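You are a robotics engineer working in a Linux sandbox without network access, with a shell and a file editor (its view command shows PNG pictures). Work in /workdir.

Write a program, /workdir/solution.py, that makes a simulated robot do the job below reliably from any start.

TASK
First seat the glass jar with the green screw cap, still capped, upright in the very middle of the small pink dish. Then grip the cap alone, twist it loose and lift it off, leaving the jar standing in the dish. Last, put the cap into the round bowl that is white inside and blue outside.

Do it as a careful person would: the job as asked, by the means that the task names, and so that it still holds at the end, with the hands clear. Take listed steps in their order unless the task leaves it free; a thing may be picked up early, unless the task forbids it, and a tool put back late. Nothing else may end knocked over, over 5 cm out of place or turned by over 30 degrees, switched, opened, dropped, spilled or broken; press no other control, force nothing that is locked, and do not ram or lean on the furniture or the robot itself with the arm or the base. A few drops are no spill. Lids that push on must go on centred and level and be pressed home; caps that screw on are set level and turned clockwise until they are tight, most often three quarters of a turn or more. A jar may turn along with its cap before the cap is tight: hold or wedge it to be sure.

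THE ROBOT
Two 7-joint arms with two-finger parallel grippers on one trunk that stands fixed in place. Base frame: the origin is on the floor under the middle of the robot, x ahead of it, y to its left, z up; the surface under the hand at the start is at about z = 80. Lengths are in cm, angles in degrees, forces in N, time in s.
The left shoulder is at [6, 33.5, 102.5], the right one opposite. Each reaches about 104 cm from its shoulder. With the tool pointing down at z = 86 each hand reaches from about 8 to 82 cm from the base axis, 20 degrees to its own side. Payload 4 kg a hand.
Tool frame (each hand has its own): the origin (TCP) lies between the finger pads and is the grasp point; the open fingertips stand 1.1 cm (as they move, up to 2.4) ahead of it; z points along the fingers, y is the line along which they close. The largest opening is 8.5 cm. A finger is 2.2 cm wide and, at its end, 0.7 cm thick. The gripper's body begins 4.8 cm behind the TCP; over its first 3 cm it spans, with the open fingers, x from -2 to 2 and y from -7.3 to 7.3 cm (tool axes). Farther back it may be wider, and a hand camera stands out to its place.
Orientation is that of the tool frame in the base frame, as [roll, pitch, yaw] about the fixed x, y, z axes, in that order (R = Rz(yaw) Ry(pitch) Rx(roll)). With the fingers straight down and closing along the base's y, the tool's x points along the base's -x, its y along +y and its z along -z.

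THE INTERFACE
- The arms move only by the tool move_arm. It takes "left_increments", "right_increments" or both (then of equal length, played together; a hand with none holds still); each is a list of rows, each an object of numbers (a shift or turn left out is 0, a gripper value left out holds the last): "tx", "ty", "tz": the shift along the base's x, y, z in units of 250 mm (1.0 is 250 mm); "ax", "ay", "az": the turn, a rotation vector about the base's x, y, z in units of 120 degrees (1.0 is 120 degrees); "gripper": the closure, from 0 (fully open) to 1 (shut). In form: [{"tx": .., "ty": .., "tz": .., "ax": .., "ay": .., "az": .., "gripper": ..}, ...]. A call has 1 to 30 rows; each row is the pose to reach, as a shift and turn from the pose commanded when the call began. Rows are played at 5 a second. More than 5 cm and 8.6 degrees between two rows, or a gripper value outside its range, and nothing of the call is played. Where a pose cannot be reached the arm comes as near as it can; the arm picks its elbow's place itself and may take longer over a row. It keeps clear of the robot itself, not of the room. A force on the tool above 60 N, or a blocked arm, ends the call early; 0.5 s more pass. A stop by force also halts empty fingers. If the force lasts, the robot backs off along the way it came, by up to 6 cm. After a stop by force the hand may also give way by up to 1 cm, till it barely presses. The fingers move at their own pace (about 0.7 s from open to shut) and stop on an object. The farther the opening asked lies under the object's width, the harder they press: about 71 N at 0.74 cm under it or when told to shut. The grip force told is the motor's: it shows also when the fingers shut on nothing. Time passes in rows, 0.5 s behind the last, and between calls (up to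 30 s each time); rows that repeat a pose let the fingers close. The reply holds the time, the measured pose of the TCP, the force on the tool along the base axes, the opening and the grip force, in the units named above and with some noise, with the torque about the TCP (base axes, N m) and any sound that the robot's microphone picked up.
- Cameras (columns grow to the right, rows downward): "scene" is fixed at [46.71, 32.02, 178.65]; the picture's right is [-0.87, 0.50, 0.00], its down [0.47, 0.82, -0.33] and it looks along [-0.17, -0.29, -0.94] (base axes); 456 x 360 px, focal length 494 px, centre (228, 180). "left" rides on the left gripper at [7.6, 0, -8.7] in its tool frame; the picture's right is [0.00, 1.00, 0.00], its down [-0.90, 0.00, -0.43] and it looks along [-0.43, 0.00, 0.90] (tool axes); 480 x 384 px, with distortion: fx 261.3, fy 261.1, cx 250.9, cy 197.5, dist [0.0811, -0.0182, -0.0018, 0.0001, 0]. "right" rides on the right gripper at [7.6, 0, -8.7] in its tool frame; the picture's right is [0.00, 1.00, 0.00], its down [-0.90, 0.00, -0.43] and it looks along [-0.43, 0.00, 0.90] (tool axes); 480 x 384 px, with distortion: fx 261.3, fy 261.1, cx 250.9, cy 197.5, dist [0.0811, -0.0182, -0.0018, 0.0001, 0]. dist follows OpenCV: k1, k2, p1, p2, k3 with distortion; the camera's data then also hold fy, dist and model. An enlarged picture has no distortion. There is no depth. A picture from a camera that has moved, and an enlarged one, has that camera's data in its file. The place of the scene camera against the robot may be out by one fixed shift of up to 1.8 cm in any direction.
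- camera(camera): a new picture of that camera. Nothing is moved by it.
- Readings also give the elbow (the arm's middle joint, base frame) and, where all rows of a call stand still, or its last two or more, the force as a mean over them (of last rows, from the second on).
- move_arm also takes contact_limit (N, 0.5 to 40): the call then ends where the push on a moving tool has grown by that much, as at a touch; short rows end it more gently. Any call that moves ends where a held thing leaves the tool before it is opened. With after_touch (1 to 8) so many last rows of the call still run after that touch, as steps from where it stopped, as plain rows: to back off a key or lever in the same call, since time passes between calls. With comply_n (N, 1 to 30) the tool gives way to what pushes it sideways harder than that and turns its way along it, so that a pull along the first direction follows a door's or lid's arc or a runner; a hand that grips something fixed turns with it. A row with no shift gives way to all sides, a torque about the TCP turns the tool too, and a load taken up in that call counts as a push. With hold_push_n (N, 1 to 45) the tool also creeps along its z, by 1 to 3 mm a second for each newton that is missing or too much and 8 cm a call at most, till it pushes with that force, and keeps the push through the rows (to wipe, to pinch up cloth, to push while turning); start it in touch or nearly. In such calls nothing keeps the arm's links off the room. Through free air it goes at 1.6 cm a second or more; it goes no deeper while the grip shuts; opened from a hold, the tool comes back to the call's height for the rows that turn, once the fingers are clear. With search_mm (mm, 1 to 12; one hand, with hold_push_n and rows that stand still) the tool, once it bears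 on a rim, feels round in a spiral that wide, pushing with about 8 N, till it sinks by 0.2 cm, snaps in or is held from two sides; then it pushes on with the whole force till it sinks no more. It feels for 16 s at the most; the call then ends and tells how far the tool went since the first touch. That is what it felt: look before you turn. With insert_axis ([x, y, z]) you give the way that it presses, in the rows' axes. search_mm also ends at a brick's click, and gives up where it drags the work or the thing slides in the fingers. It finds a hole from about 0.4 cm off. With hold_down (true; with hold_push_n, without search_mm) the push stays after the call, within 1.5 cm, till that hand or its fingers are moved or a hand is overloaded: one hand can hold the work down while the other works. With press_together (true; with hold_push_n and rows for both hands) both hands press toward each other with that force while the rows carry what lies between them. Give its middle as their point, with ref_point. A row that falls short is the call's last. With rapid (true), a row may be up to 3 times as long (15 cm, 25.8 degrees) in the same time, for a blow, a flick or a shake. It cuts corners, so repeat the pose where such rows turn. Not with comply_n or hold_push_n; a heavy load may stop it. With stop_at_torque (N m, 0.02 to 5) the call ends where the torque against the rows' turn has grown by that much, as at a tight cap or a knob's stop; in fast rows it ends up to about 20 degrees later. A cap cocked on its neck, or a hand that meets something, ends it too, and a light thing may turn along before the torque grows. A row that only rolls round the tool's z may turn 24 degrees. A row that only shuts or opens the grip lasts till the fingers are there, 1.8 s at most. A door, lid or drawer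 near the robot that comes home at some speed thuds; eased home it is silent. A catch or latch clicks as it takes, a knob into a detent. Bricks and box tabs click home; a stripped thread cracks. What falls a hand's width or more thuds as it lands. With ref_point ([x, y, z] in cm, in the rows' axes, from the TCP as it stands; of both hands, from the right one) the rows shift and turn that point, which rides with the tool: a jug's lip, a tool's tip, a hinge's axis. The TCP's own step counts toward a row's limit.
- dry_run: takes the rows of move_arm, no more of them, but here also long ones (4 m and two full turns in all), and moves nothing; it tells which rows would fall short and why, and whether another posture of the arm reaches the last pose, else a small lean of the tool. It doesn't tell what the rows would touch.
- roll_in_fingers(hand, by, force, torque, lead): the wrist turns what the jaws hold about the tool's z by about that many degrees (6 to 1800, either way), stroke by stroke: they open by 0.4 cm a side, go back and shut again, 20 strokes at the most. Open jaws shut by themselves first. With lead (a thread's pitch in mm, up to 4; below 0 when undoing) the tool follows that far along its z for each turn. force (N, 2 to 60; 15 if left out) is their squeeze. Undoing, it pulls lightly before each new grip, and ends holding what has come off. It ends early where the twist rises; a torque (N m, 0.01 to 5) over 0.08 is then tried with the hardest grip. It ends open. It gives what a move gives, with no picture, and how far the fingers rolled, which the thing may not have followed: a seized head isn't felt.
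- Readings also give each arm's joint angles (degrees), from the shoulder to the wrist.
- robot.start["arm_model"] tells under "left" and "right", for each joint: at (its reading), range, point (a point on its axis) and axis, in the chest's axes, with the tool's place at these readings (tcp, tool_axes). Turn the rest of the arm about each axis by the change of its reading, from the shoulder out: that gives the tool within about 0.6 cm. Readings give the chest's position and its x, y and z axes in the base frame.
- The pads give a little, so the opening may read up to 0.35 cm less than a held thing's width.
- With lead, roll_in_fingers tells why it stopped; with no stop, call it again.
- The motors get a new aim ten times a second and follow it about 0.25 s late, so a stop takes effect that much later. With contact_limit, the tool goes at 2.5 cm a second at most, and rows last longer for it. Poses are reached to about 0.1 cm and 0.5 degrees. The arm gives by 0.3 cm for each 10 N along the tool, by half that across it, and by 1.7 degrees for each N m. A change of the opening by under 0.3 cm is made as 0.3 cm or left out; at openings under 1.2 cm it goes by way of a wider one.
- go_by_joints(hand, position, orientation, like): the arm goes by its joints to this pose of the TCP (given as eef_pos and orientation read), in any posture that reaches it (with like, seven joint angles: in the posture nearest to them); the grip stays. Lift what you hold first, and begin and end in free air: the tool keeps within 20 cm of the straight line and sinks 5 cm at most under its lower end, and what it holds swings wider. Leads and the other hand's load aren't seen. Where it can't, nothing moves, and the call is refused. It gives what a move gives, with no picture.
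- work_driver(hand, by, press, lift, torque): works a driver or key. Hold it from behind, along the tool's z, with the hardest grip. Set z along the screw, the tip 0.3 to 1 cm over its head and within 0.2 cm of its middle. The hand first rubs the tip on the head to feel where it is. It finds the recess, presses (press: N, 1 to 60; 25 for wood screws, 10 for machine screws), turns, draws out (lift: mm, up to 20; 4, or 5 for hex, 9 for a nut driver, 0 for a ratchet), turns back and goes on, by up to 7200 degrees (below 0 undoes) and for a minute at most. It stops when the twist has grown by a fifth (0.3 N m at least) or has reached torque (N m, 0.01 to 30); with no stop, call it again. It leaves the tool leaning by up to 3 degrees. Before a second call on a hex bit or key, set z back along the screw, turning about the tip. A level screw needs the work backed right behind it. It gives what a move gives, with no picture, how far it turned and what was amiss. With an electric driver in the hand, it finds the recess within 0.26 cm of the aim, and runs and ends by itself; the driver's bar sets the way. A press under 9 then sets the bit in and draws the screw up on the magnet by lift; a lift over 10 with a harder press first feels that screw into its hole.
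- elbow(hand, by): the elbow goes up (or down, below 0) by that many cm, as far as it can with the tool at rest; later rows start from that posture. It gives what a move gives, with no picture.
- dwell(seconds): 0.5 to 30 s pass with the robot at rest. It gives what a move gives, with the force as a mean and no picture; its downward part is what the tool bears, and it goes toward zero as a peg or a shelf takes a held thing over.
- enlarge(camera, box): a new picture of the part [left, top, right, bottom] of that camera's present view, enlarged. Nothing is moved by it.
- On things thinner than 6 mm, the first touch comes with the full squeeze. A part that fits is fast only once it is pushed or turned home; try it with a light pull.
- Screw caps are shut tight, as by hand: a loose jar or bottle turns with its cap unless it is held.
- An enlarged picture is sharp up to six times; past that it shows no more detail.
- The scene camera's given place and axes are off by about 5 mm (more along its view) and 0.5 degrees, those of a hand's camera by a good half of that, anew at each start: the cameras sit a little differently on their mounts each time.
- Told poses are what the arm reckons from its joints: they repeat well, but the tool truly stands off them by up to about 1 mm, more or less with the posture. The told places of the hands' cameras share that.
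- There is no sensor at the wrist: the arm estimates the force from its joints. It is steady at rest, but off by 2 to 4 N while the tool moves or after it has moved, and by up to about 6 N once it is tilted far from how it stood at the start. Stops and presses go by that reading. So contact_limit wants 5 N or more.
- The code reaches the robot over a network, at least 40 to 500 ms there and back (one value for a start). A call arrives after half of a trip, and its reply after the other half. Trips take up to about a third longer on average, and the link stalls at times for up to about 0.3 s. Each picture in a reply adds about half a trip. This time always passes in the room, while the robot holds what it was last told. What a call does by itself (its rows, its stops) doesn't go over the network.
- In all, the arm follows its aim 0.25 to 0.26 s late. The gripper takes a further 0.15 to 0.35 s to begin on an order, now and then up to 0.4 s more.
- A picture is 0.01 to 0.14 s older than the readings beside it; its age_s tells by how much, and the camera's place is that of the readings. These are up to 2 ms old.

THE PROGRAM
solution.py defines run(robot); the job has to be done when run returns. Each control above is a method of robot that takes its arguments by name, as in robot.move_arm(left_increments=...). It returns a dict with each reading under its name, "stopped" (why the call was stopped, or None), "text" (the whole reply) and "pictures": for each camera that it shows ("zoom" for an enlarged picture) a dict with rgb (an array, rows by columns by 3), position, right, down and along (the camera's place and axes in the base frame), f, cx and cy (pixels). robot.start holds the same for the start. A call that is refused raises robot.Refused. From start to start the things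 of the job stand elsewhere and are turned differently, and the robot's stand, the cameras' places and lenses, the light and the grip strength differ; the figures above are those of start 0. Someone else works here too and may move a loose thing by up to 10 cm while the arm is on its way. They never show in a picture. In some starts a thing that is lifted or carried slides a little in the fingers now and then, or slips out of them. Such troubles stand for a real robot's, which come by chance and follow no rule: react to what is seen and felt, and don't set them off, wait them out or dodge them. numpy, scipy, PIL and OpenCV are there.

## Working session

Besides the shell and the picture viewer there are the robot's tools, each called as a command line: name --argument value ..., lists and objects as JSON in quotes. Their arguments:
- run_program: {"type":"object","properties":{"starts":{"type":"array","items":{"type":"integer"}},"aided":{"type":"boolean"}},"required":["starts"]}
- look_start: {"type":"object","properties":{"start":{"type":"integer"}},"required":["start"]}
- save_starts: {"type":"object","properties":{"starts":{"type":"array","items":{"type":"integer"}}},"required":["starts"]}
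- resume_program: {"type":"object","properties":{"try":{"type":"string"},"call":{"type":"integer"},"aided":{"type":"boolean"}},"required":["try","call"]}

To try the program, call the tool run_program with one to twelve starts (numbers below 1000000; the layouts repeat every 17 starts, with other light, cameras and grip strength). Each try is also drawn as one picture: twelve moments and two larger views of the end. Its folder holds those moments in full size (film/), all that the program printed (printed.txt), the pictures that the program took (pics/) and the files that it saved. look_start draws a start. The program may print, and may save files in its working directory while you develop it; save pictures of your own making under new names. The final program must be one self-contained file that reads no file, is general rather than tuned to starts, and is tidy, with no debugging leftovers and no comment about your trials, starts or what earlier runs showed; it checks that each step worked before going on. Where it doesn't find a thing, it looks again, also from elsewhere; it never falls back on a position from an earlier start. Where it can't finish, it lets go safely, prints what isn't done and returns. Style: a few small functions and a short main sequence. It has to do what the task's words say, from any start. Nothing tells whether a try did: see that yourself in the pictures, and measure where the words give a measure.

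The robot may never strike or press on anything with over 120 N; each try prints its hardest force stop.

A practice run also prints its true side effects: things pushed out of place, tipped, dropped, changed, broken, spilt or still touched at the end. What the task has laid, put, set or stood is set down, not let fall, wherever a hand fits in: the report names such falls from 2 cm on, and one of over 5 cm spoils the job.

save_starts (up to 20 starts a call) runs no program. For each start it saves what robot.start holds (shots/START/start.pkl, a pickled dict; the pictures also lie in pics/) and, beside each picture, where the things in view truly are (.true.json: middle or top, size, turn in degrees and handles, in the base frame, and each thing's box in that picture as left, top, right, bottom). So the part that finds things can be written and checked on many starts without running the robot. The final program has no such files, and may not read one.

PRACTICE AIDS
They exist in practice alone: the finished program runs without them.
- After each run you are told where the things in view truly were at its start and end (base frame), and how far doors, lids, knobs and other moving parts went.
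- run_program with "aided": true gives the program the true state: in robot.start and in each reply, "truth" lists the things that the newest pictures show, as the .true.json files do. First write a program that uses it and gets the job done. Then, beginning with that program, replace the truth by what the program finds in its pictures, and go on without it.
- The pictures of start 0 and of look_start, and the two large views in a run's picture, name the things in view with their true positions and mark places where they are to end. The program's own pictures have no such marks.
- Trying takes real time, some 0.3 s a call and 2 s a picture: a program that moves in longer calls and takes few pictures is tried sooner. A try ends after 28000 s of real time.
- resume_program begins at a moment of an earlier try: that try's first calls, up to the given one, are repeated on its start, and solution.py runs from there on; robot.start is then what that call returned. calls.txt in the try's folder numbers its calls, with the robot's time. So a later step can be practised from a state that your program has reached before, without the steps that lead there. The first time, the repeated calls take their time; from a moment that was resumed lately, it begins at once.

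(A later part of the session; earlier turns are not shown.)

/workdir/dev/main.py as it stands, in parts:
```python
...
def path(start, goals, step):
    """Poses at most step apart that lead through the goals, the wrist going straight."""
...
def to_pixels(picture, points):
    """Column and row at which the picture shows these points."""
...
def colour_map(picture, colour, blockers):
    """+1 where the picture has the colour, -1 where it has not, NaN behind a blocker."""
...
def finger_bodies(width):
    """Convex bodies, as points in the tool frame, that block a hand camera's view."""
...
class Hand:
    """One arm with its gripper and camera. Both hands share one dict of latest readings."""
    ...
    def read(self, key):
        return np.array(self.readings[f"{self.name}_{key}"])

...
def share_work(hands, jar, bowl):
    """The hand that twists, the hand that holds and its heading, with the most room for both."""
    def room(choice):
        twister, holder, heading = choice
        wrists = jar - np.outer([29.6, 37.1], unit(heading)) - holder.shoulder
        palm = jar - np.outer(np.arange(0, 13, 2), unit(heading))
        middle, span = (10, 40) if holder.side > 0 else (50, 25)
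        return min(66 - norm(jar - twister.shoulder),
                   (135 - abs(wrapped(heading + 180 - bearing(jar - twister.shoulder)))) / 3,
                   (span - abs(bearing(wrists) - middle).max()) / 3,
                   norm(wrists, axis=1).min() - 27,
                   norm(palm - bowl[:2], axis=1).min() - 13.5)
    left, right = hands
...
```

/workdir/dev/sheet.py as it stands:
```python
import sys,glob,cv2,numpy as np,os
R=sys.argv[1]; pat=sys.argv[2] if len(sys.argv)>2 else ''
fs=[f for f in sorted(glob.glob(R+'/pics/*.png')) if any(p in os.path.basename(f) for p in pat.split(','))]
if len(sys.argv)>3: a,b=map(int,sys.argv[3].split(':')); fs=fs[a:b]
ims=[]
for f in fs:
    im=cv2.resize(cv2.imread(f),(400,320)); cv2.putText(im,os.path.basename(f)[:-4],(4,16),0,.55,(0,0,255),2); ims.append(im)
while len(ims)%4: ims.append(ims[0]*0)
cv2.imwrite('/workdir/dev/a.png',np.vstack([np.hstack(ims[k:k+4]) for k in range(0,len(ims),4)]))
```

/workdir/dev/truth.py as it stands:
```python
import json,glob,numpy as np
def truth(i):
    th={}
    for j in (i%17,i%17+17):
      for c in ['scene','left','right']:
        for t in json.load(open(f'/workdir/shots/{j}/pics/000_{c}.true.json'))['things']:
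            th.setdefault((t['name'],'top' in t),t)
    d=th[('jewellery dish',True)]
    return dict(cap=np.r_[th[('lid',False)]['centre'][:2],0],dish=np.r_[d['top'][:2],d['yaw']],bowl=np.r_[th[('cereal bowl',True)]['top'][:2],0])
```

```bash
cd /workdir; python3 - <<'E'
s=open('dev/main.py').read()
s=s.replace('''        middle, span = (10, 40) if holder.side > 0 else (50, 25)
        return min(66 - norm(jar - twister.shoulder),''','''        usual, middle, span = (-65, 10, 40) if holder.side > 0 else (45, 50, 25)
        return min(2, 66 - norm(jar - twister.shoulder),''')
s=s.replace('''norm(palm - bowl[:2], axis=1).min() - 13.5)''','''norm(palm - bowl[:2], axis=1).min() - 13.5) - abs(heading - usual) / 50''')
open('dev/main.py','w').write(s)
E
cat > dev/hooks.py <<'E'

# ======== DEBUG HOOKS
import functools as _ft, traceback as _tb
np.set_printoptions(precision=2, suppress=True, linewidth=250)
_LOG = open('log.txt', 'w')
_N = [0]; _T = {}
def _log(*a): print(*a, file=_LOG, flush=True)
def _truth():
    out = []
    for t in _T.get('truth', []):
        if t['name'] in ('mint jar', 'lid', 'jewellery dish', 'cereal bowl') and 'centre' in t:
            out.append('%s %s y%s t%s' % (t['name'].split()[-1], t['centre'], t.get('yaw'), t.get('tilt')))
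    return ' | '.join(out)
class _Robot:
    def __init__(s, r): s._r = r; s.start = r.start; s.Refused = r.Refused
    def __getattr__(s, name):
        def call(**k):
            _N[0] += 1
            try: r = getattr(s._r, name)(**k)
            except s._r.Refused as e:
                _log('  #%d REFUSED' % _N[0], name, e); raise
            if 'truth' in r: _T['truth'] = r['truth']
            if name == 'camera':
                _log('  #%d cam' % _N[0], k['camera'], 'TRUE', _truth())
            elif 'left_eef_pos' in r:
                h = k.get('hand') or ('left' if 'left_increments' in k else 'right')
                n = len(k.get(h + '_increments', []))
                extra = [l for l in r['text'].split('\n') if any(w in l.lower() for w in ('sound', 'heard', 'short', 'microphone'))]
                _log('  #%d' % _N[0], name[:4], h[0], n, 't', r['t'], r[h + '_eef_pos'], r[h + '_orientation'], 'F', r[h + '_force'], 'Tz', r[h + '_torque'][2], 'w', r[h + '_width'],
                     'q', [round(q) for q in r[h + '_joint angles']], 'e', [round(q) for q in r[h + '_elbow']], r['stopped'] or '', extra or '')
            return r
        return call
def _wrap(name, enter):
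    f = globals()[name]
    @_ft.wraps(f)
    def g(*a, **k):
        if enter: _log(name.upper(), *[x.name if hasattr(x, 'name') else x for x in a if not isinstance(x, (list, dict))])
        try: r = f(*a, **k)
        except Setback as e:
            _log('!! SETBACK in', name, e); raise
        if name == 'find': _log('     find', a[1].name, round(float(a[2]), 2), '->', r)
        if name == 'calibrate': _log('     mount', a[0].mount_error[:3], np.degrees(a[0].mount_error[3:]))
        return r
    globals()[name] = g
_wrap('find', False)
for _n in 'calibrate grip_cap carry set_jar_in_dish seat_jar hold_jar release_jar unscrew put_cap_in_bowl search let_go fetch_cap set_down'.split():
    if _n in globals(): _wrap(_n, True)
_run = run
def run(robot):
    try: _run(_Robot(robot))
    except Exception:
        _log(_tb.format_exc()); print(_tb.format_exc()[-600:])
E
cat > dev/build.sh <<'E'
#!/bin/bash
cd /workdir
if [ "$1" = clean ]; then cp dev/main.py solution.py; else cat dev/main.py dev/hooks.py > solution.py; fi
python3 -m py_compile solution.py; wc -l solution.py
E
chmod +x dev/build.sh; dev/build.sh; python3 - <<'E'
import sys; sys.path.insert(0,'/workdir/dev')
import main as M
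from truth import truth
hands=[M.Hand(None,n,{}) for n in ('left','right')]
print([(i,)+(lambda r:(r[1].name[0],r[2]))(M.share_work(hands,truth(i)['dish'][:2],truth(i)['bowl'])) for i in range(17)])
E
```

```text
575 solution.py
[(0, 'r', 46), (1, 'l', -66), (2, 'r', 44), (3, 'l', -100), (4, 'r', 36), (5, 'r', 44), (6, 'r', 46), (7, 'l', -78), (8, 'l', -80), (9, 'r', 44), (10, 'l', -88), (11, 'l', -66), (12, 'r', 46), (13, 'l', -66), (14, 'l', -66), (15, 'r', 44), (16, 'l', -82)]
```

run_program --starts '[0,4]' --aided true

```text
start 0: the program ran to its end; ended at 53 s after 30 calls; force stops 0; side effects: mint jar/cap is still touched; picture: runs/010_start0/film.png
truly, at the start (base frame, cm): mint jar middle [30.1, 22.6, 85.4], turned -1.0 degrees; jewellery dish top [60.3, 15.0, 80.3], turned 35.0 degrees; lid middle [30.1, 22.6, 90.4], turned -1.0 degrees; cereal bowl top [36.3, 5.8, 80.8], turned 25.0 degrees; cereal bowl middle [36.3, 5.8, 83.4], turned 25.0 degrees; calculator seven key middle [43.7, 43.1, 82.4], slid to -0.0 (shut 0.0, open 0.2); calculator four key middle [40.5, 43.1, 82.4], slid to -0.0 (shut 0.0, open 0.2); calculator eight key middle [43.7, 39.7, 82.4], slid to -0.0 (shut 0.0, open 0.2); calculator one key middle [37.3, 43.1, 82.4], slid to -0.0 (shut 0.0, open 0.2); calculator five key middle [40.5, 39.7, 82.4], slid to -0.0 (shut 0.0, open 0.2); cased card middle [54.0, 57.0, 80.3], turned -84.0 degrees; calculator two key middle [37.3, 39.7, 82.4], slid to -0.0 (shut 0.0, open 0.2); calculator clear key middle [34.1, 43.1, 82.4], slid to -0.0 (shut 0.0, open 0.2); calculator nine key middle [43.7, 36.3, 82.4], slid to -0.0 (shut 0.0, open 0.2); calculator middle [42.0, 38.0, 81.1], turned -90.0 degrees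; cased card middle [37.0, 58.0, 80.3], turned -98.0 degrees
truly, at the end (base frame, cm): mint jar middle [60.1, 15.3, 88.7], turned 29.0 degrees; lid middle [60.1, 15.3, 93.7], turned 29.0 degrees; cereal bowl top [36.3, 5.8, 80.8], turned 25.0 degrees; jewellery dish middle [60.3, 15.0, 80.9], turned 35.0 degrees; calculator divide key middle [43.7, 32.9, 82.4], slid to -0.0 (shut 0.0, open 0.2); cereal bowl middle [36.3, 5.8, 83.4], turned 25.0 degrees; calculator times key middle [40.5, 32.9, 82.4], slid to -0.0 (shut 0.0, open 0.2); arcade game right button middle [38.5, -36.5, 88.2], slid to -0.0 (shut 0.0, open 0.3); arcade game left button middle [38.5, -32.0, 88.2], slid to -0.0 (shut 0.0, open 0.3); arcade game start button middle [38.5, -44.0, 88.2], slid to -0.0 (shut 0.0, open 0.3); calculator six key middle [40.5, 36.3, 82.4], slid to -0.0 (shut 0.0, open 0.2); calculator minus key middle [37.3, 32.9, 82.4], slid to -0.0 (shut 0.0, open 0.2); calculator middle [42.0, 38.0, 81.1], turned -90.0 degrees; arcade game middle [47.5, -42.0, 101.3], turned -90.0 degrees; calculator three key middle [37.3, 36.3, 82.4], slid to -0.0 (shut 0.0, open 0.2); arcade game fire button middle [38.5, -51.5, 88.2], slid to -0.0 (shut 0.0, open 0.3)
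truly, parts that move: calculator seven key slides from 0 (shut) to 2 (open) mm: -0 at the start, -0 to -0 on the way, -0 at the end; calculator four key slides from 0 (shut) to 2 (open) mm: -0 at the start, -0 to -0 on the way, -0 at the end; calculator eight key slides from 0 (shut) to 2 (open) mm: -0 at the start, -0 to -0 on the way, -0 at the end; calculator one key slides from 0 (shut) to 2 (open) mm: -0 at the start, -0 to -0 on the way, -0 at the end; calculator five key slides from 0 (shut) to 2 (open) mm: -0 at the start, -0 to -0 on the way, -0 at the end; calculator two key slides from 0 (shut) to 2 (open) mm: -0 at the start, -0 to -0 on the way, -0 at the end; calculator clear key slides from 0 (shut) to 2 (open) mm: -0 at the start, -0 to -0 on the way, -0 at the end; calculator nine key slides from 0 (shut) to 2 (open) mm: -0 at the start, -0 to -0 on the way, -0 at the end
Not done: the jar and the dish are not both in view

start 4: the program ran to its end; ended at 57 s after 30 calls; force stops 0; side effects: mint jar/cap is still touched; picture: runs/010_start4/film.png
truly, at the start (base frame, cm): mint jar middle [43.8, -2.3, 85.4], turned 92.0 degrees; jewellery dish top [48.9, 14.4, 80.3], turned 105.0 degrees; lid middle [43.8, -2.3, 90.4], turned 92.0 degrees; cereal bowl top [36.7, -17.8, 80.8], turned -133.0 degrees; jewellery dish middle [48.9, 14.4, 80.9], turned 105.0 degrees; arcade game left button middle [38.5, -37.0, 88.2], slid to -0.0 (shut 0.0, open 0.3); cereal bowl middle [36.7, -17.8, 83.4], turned -133.0 degrees; calculator divide key middle [43.7, 27.9, 82.4], slid to -0.0 (shut 0.0, open 0.2); calculator times key middle [40.5, 27.9, 82.4], slid to -0.0 (shut 0.0, open 0.2); calculator minus key middle [37.3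, 27.9, 82.4], slid to -0.0 (shut 0.0, open 0.2); calculator plus key middle [34.1, 27.9, 82.4], slid to -0.0 (shut 0.0, open 0.2); calculator nine key middle [43.7, 31.3, 82.4], slid to -0.0 (shut 0.0, open 0.2); calculator six key middle [40.5, 31.3, 82.4], slid to -0.0 (shut 0.0, open 0.2); arcade game right button middle [38.5, -41.5, 88.2], slid to -0.0 (shut 0.0, open 0.3); calculator three key middle [37.3, 31.3, 82.4], slid to -0.0 (shut 0.0, open 0.2); calculator equals key middle [34.1, 31.3, 82.4], slid to -0.0 (shut 0.0, open 0.2)
truly, at the end (base frame, cm): mint jar middle [48.9, 14.5, 88.6], turned -173.0 degrees; lid middle [49.0, 14.5, 93.7], turned -173.0 degrees; cereal bowl top [36.7, -17.8, 80.8], turned -133.0 degrees; jewellery dish middle [48.9, 14.4, 80.9], turned 105.0 degrees; calculator divide key middle [43.7, 27.9, 82.4], slid to -0.0 (shut 0.0, open 0.2); calculator times key middle [40.5, 27.9, 82.4], slid to -0.0 (shut 0.0, open 0.2); calculator nine key middle [43.7, 31.3, 82.4], slid to -0.0 (shut 0.0, open 0.2); calculator minus key middle [37.3, 27.9, 82.4], slid to -0.0 (shut 0.0, open 0.2); calculator six key middle [40.5, 31.3, 82.4], slid to -0.0 (shut 0.0, open 0.2); calculator plus key middle [34.1, 27.9, 82.4], slid to -0.0 (shut 0.0, open 0.2); calculator middle [42.0, 33.0, 81.1], turned -90.0 degrees; calculator three key middle [37.3, 31.3, 82.4], slid to -0.0 (shut 0.0, open 0.2); calculator eight key middle [43.7, 34.7, 82.4], slid to -0.0 (shut 0.0, open 0.2); calculator five key middle [40.5, 34.7, 82.4], slid to -0.0 (shut 0.0, open 0.2); calculator equals key middle [34.1, 31.3, 82.4], slid to -0.0 (shut 0.0, open 0.2); calculator two key middle [37.3, 34.7, 82.4], slid to -0.0 (shut 0.0, open 0.2)
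truly, parts that move: arcade game left button slides from 0 (shut) to 3 (open) mm: -0 at the start, -0 to -0 on the way, -0 at the end; calculator divide key slides from 0 (shut) to 2 (open) mm: -0 at the start, -0 to -0 on the way, -0 at the end; calculator times key slides from 0 (shut) to 2 (open) mm: -0 at the start, -0 to -0 on the way, -0 at the end; calculator minus key slides from 0 (shut) to 2 (open) mm: -0 at the start, -0 to -0 on the way, -0 at the end; calculator plus key slides from 0 (shut) to 2 (open) mm: -0 at the start, -0 to -0 on the way, -0 at the end; calculator nine key slides from 0 (shut) to 2 (open) mm: -0 at the start, -0 to -0 on the way, -0 at the end; calculator six key slides from 0 (shut) to 2 (open) mm: -0 at the start, -0 to -0 on the way, -0 at the end; arcade game right button slides from 0 (shut) to 3 (open) mm: -0 at the start, -0 to -0 on the way, -0 at the end
Not done: the jar and the dish are not both in view
```

```bash
cd /workdir; ls runs/010_start0; cut -c1-260 runs/010_start0/log.txt; tail -8 runs/010_start4/log.txt | cut -c1-260; python3 dev/sheet.py runs/010_start0 left
```

```text
calls.txt
film
film.png
log.txt
pics
printed.txt
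solution.py
  #1 move r 20 t 4.6 [25.26, -16.23, 113.79] [-179.8, -0.3, 94.6] F [-0.3, -1.6, 1.6] Tz -0.23 w 8.51 q [46, -8, 4, 97, 0, 91, 53] e [2, -38, 144]  
  #2 move r 20 t 9.2 [25.52, -37.66, 115.98] [-179.9, 0.4, -11.8] F [0.5, -1.2, 0.6] Tz -0.09 w 8.51 q [18, -17, 20, 99, 6, 98, -10] e [-5, -37, 143]  
  #3 move l 20 t 13.8 [24.44, 45.61, 114.32] [179.8, -0.2, 89.3] F [0.6, 0.8, -0.5] Tz 0.0 w 8.51 q [19, -18, 35, 100, 10, 95, -74] e [-6, 38, 143]  
  #4 move l 10 t 16.5 [24.13, 42.0, 115.97] [-179.8, 0.0, 25.1] F [0.6, 1.7, -1.6] Tz -0.12 w 8.51 q [40, -24, 36, 99, 14, 101, -28] e [-7, 44, 141]  
SEAT_JAR left
  #5 move l 20 t 21.1 [27.32, 21.95, 113.87] [-180.0, 0.2, -83.0] F [-0.9, 0.5, 0.6] Tz -0.05 w 8.51 q [82, -16, 39, 99, 10, 93, 39] e [5, 44, 143]  
  #6 move l 17 t 25.2 [30.04, 4.99, 111.93] [179.9, 0.1, -175.1] F [0.7, -0.3, 0.2] Tz 0.09 w 8.51 q [91, 9, 50, 86, -7, 88, 134] e [7, 26, 144]  
SEARCH left dish 81.8
  #7 cam left TRUE jar [30.1, 22.6, 85.4] y-1.0 t0 | lid [30.1, 22.6, 90.4] y-1.0 t0 | bowl [36.3, 5.8, 83.4] y25.0 t0
     find dish 81.8 -> [60.06 15.29 35.25]
SEARCH left bowl 86.8
  #8 cam left TRUE jar [30.1, 22.6, 85.4] y-1.0 t0 | lid [30.1, 22.6, 90.4] y-1.0 t0 | bowl [36.3, 5.8, 83.4] y25.0 t0
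     find bowl 86.8 -> [36.2   6.01 -0.  ]
SEARCH left cap 91.1
  #9 cam left TRUE jar [30.1, 22.6, 85.4] y-1.0 t0 | lid [30.1, 22.6, 90.4] y-1.0 t0 | bowl [36.3, 5.8, 83.4] y25.0 t0
     find cap 91.1 -> [30.05 22.73  0.  ]
  #10 move l 5 t 28.1 [29.98, 22.78, 105.03] [-179.8, 0.0, -175.1] F [-0.1, 0.3, 0.5] Tz 0.12 w 8.51 q [87, -13, 52, 113, 11, 76, 137] e [6, 42, 144]  
  #11 cam left TRUE jar [30.1, 22.6, 85.4] y-1.0 t0 | lid [30.1, 22.6, 90.4] y-1.0 t0 | bowl [36.3, 5.8, 83.4] y25.0 t0
     find cap 91.1 -> [29.92 22.85 -0.  ]
CALIBRATE left [29.92 22.85 -0.  ] 91.1
  #12 move l 1 t 29.1 [29.99, 22.75, 105.05] [179.9, 0.1, -175.0] F [0.1, 0.5, -0.3] Tz 0.09 w 8.51 q [87, -13, 52, 112, 11, 76, 137] e [6, 42, 144]  
  #13 cam left TRUE jar [30.1, 22.6, 85.4] y-1.0 t0 | lid [30.1, 22.6, 90.4] y-1.0 t0 | bowl [36.3, 5.8, 83.4] y25.0 t0
     find cap 91.1 -> [29.92 22.84  0.  ]
  #14 move l 14 t 32.7 [29.87, 29.95, 104.98] [-179.9, -0.3, -89.4] F [-0.8, 0.8, 0.6] Tz 0.07 w 8.51 q [60, -14, 42, 115, 10, 76, 68] e [2, 42, 143]  
  #15 cam left TRUE jar [30.1, 22.6, 85.4] y-1.0 t0 | lid [30.1, 22.6, 90.4] y-1.0 t0
     find cap 91.1 -> [29.88 22.61  0.  ]
  #16 move l 3 t 34.2 [29.93, 29.9, 96.95] [179.7, 0.0, -90.0] F [-0.8, 1.7, 1.2] Tz 0.14 w 8.51 q [60, -7, 48, 126, 6, 59, 75] e [4, 37, 144]  
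  #17 cam left TRUE jar [30.1, 22.6, 85.4] y-1.0 t0 | lid [30.1, 22.6, 90.4] y-1.0 t0
     find cap 91.1 -> [29.89 22.57 -0.  ]
  #18 move l 12 t 37.4 [29.94, 29.78, 97.05] [-179.6, -0.1, -175.3] F [0.2, 0.8, 2.4] Tz 0.0 w 8.51 q [82, -14, 64, 127, 14, 60, 150] e [6, 42, 144]  
  #19 cam left TRUE jar [30.1, 22.6, 85.4] y-1.0 t0 | lid [30.1, 22.6, 90.4] y-1.0 t0
     find cap 91.1 -> [29.91 22.95  0.  ]
  #20 move l 2 t 38.8 [29.9, 22.81, 96.95] [179.6, 0.2, -175.2] F [1.5, 1.0, -0.9] Tz -0.04 w 8.51 q [86, -5, 60, 124, 5, 58, 146] e [7, 36, 144]  
  #21 cam left TRUE jar [30.1, 22.6, 85.4] y-1.0 t0 | lid [30.1, 22.6, 90.4] y-1.0 t0 | bowl [36.3, 5.8, 83.4] y25.0 t0
     find cap 91.1 -> [29.83 22.8   0.  ]
     mount [-0.08 -0.14 -0.28] [0.09 0.13 0.26]
GRIP_CAP left [29.92 22.85 -0.  ] 91.1
  #22 move l 1 t 39.9 [29.91, 22.9, 97.12] [-179.7, -0.1, -175.2] F [-0.8, 1.1, -0.8] Tz -0.2 w 8.51 q [86, -5, 61, 124, 5, 58, 147] e [7, 36, 144]  
  #23 cam left TRUE jar [30.1, 22.6, 85.4] y-1.0 t0 | lid [30.1, 22.6, 90.4] y-1.0 t0 | bowl [36.3, 5.8, 83.4] y25.0 t0
     find cap 91.1 -> [30.09 22.61 -0.  ]
  #24 move l 2 t 43.0 [30.07, 22.63, 91.42] [179.9, 0.1, -175.2] F [0.8, 0.3, -1.1] Tz 0.03 w 8.51 q [82, 8, 66, 131, -9, 46, 165] e [8, 27, 144]  
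  #25 cam left TRUE jar [30.1, 22.6, 85.4] y-1.0 t0 | lid [30.1, 22.6, 90.4] y-1.0 t0 | bowl [36.3, 5.8, 83.4] y25.0 t0
     find cap 91.1 -> [30.04 22.58 -0.  ]
  #26 move l 1 t 45.6 [30.08, 22.6, 91.47] [179.9, 0.1, -175.2] F [0.6, 0.6, -0.8] Tz 0.03 w 6.07 q [82, 8, 66, 131, -9, 46, 165] e [8, 27, 144]  
  #27 move l 4 t 47.0 [30.14, 22.6, 94.67] [179.9, 0.1, -175.2] F [0.2, 1.2, -3.6] Tz 0.04 w 6.07 q [87, 0, 65, 127, 0, 53, 154] e [7, 32, 145]  
CARRY left [60.06 15.29 35.25] -144.74587302341283 [36.2   6.01 -0.  ]
  #28 move l 20 t 51.6 [55.03, 16.52, 94.6] [-179.9, -0.2, -149.7] F [0.7, 0.9, -3.8] Tz -0.05 w 6.07 q [46, 39, 49, 82, -30, 73, 155] e [25, 14, 135]  
  #29 move l 4 t 53.1 [60.11, 15.28, 94.72] [-179.9, 0.3, -144.9] F [0.5, -0.7, -4.0] Tz -0.25 w 6.07 q [42, 45, 49, 69, -33, 79, 149] e [29, 13, 132]  
SET_JAR_IN_DISH left [60.06 15.29 35.25]
  #30 cam left TRUE jar [60.1, 15.3, 88.7] y29.0 t0 | lid [60.1, 15.3, 93.7] y29.0 t0 | dish [60.3, 15.0, 80.9] y35.0 t0 | bowl [36.3, 5.8, 83.4] y25.0 t0
     find cap 94.42 -> None
!! SETBACK in set_jar_in_dish the jar and the dish are not both in view
!! SETBACK in seat_jar the jar and the dish are not both in view
CARRY left [ 49.    14.44 105.11] -80.0 [ 36.9  -17.64   0.  ]
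  #28 move l 20 t 54.9 [48.18, 11.61, 94.73] [179.8, -0.2, -95.9] F [-0.5, -0.7, -3.4] Tz 0.02 w 6.11 q [10, 30, -25, 89, 13, 64, 58] e [26, 30, 139]  
  #29 move l 4 t 56.4 [48.99, 14.46, 94.72] [179.9, 0.2, -79.9] F [0.1, -0.8, -3.4] Tz 0.05 w 6.11 q [10, 29, -21, 90, 11, 64, 47] e [26, 30, 140]  
SET_JAR_IN_DISH left [ 49.    14.44 105.11]
  #30 cam left TRUE jar [48.9, 14.5, 88.7] y-173.0 t0 | lid [49.0, 14.5, 93.7] y-173.0 t0 | dish [48.9, 14.4, 80.9] y105.0 t0
     find cap 94.42 -> None
!! SETBACK in set_jar_in_dish the jar and the dish are not both in view
!! SETBACK in seat_jar the jar and the dish are not both in view
```

View /workdir/dev/a.png

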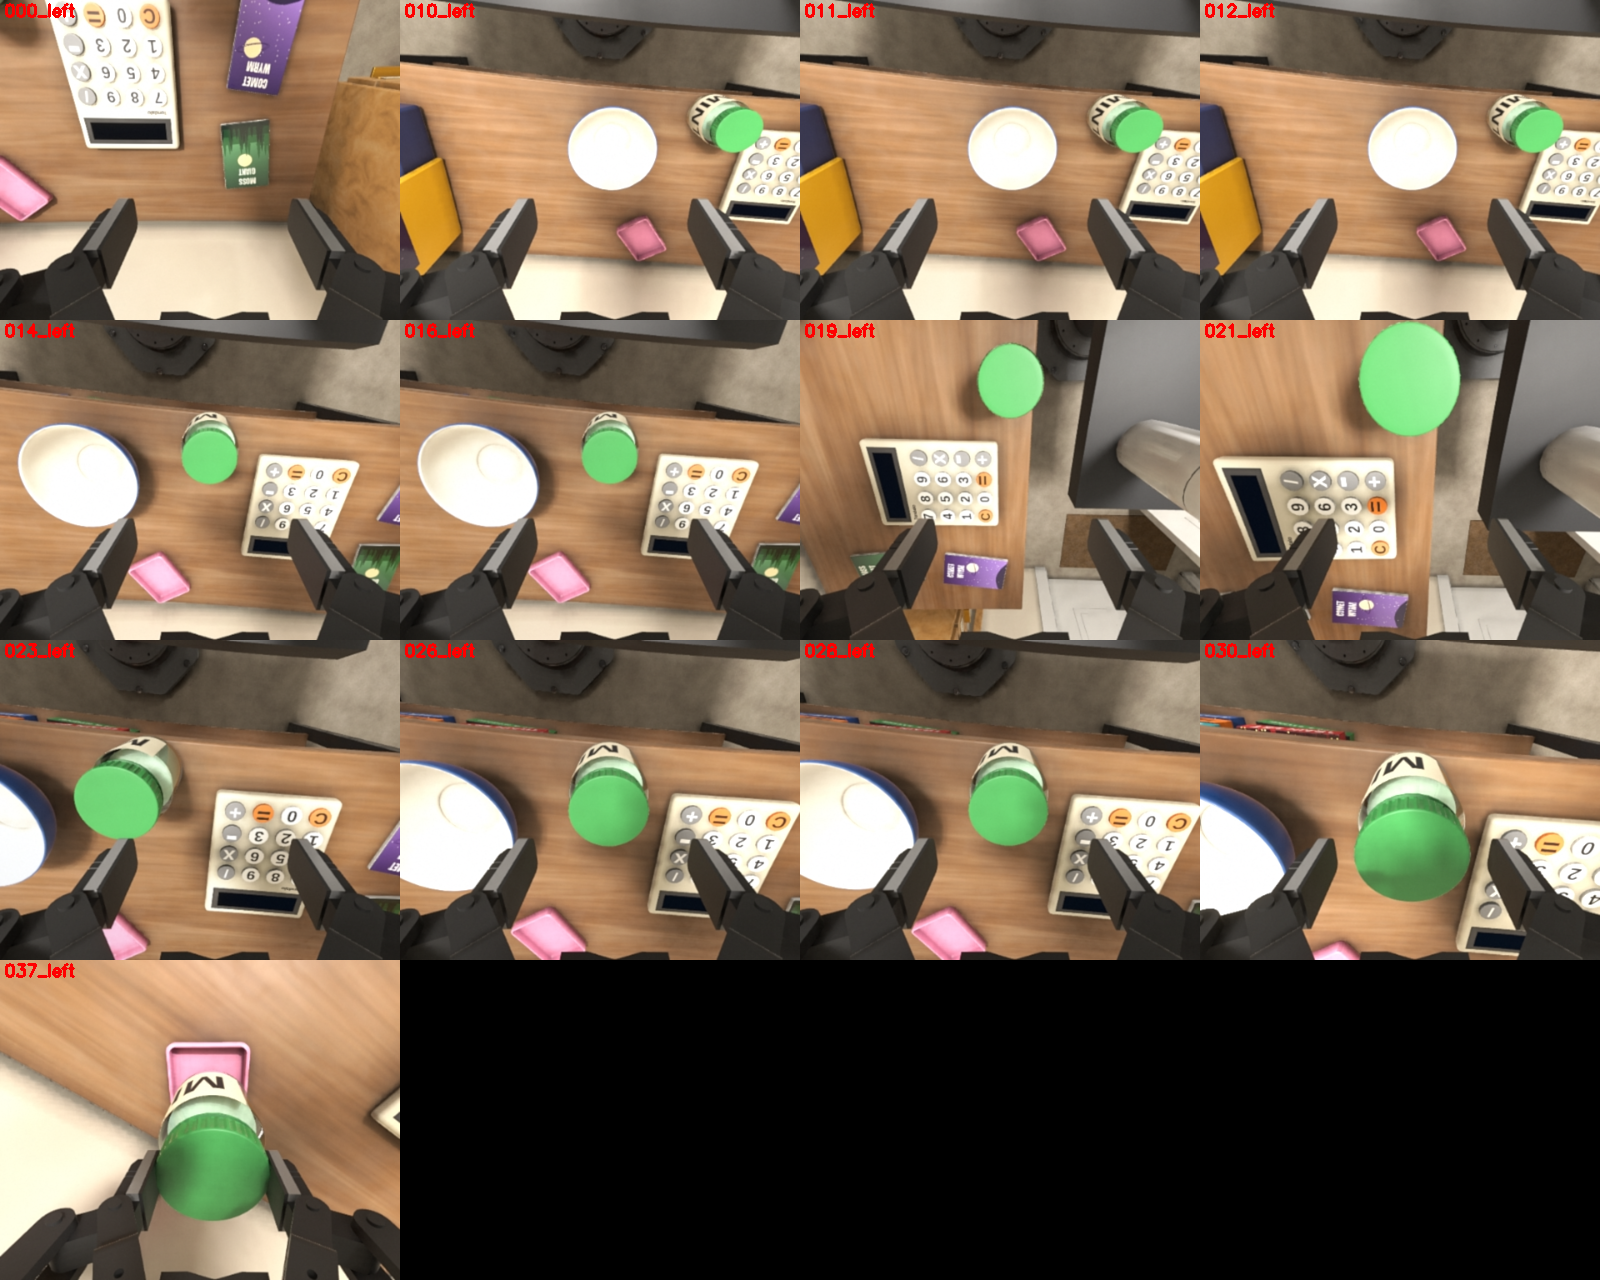

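```bash
cd /workdir; cat runs/010_start0/pics/037_left.json | head -c 900; cat > dev/ov.py <<'E'
import sys,json,cv2,numpy as np
sys.path.insert(0,'/workdir/dev'); import main as M
from scipy.spatial.transform import Rotation
def load(f,width):
    j=json.load(open(f[:-4]+'.json')); p={k:(np.array(v) if isinstance(v,list) else v) for k,v in j.items()}
    p['rgb']=cv2.imread(f)[...,::-1].copy()
    if 'scene' not in f:
        A=np.array([[0,1,0],[-0.9026,0,-0.4305],[-0.4305,0,0.9026]]).T   # cam axes in tool
        R=np.column_stack([p['right'],p['down'],p['along']])@A.T; P=p['position']-R@[7.6,0,-8.7]
        p['blockers']=[P+np.array(b)@R.T for b in M.finger_bodies(width)]; p['tcp']=P
    return p
def overlay(p,colour,things=()):
    im=p['rgb'][...,::-1].copy(); s=M.colour_map(p,colour,p.get('blockers',[]))
    m=np.dstack([np.where(np.isnan(s),128,(np.nan_to_num(s)+1)*127)]*3).astype(np.uint8); m[np.isnan(s)]=(128,0,0)
    im=cv2.resize(im,None,fx=2,fy=2); m=cv2.resize(m,None,fx=2,fy=2)
    for b in p.get('blockers',[]):
        cv2.polylines(im,[cv2.convexHull((2*M.to_pixels(p,b)+.5).clip(-9000,9000).astype(np.int32))],True,(0,255,255),1)
    return np.hstack([im,m])
if __name__=='__main__':
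    a=sys.argv[1:]; cv2.imwrite('/workdir/dev/a.png',np.vstack([overlay(load(a[k],float(a[k+1])),a[k+2]) for k in range(0,len(a),3)]))
E
python3 dev/ov.py runs/010_start0/pics/037_left.png 6.07 green runs/010_start0/pics/030_left.png 8.5 green
```

```text
{"position": [53.79, 10.9, 103.29], "right": [-0.5742, 0.8187, -0.0027], "down": [0.7357, 0.5174, 0.4372], "along": [0.3593, 0.249, -0.8994], "f": 261.3, "cx": 250.9, "cy": 197.5, "fy": 261.1, "dist": [0.0811, -0.0182, -0.0018, 0.0001, 0], "model": "radial", "age_s": 0.082}
```

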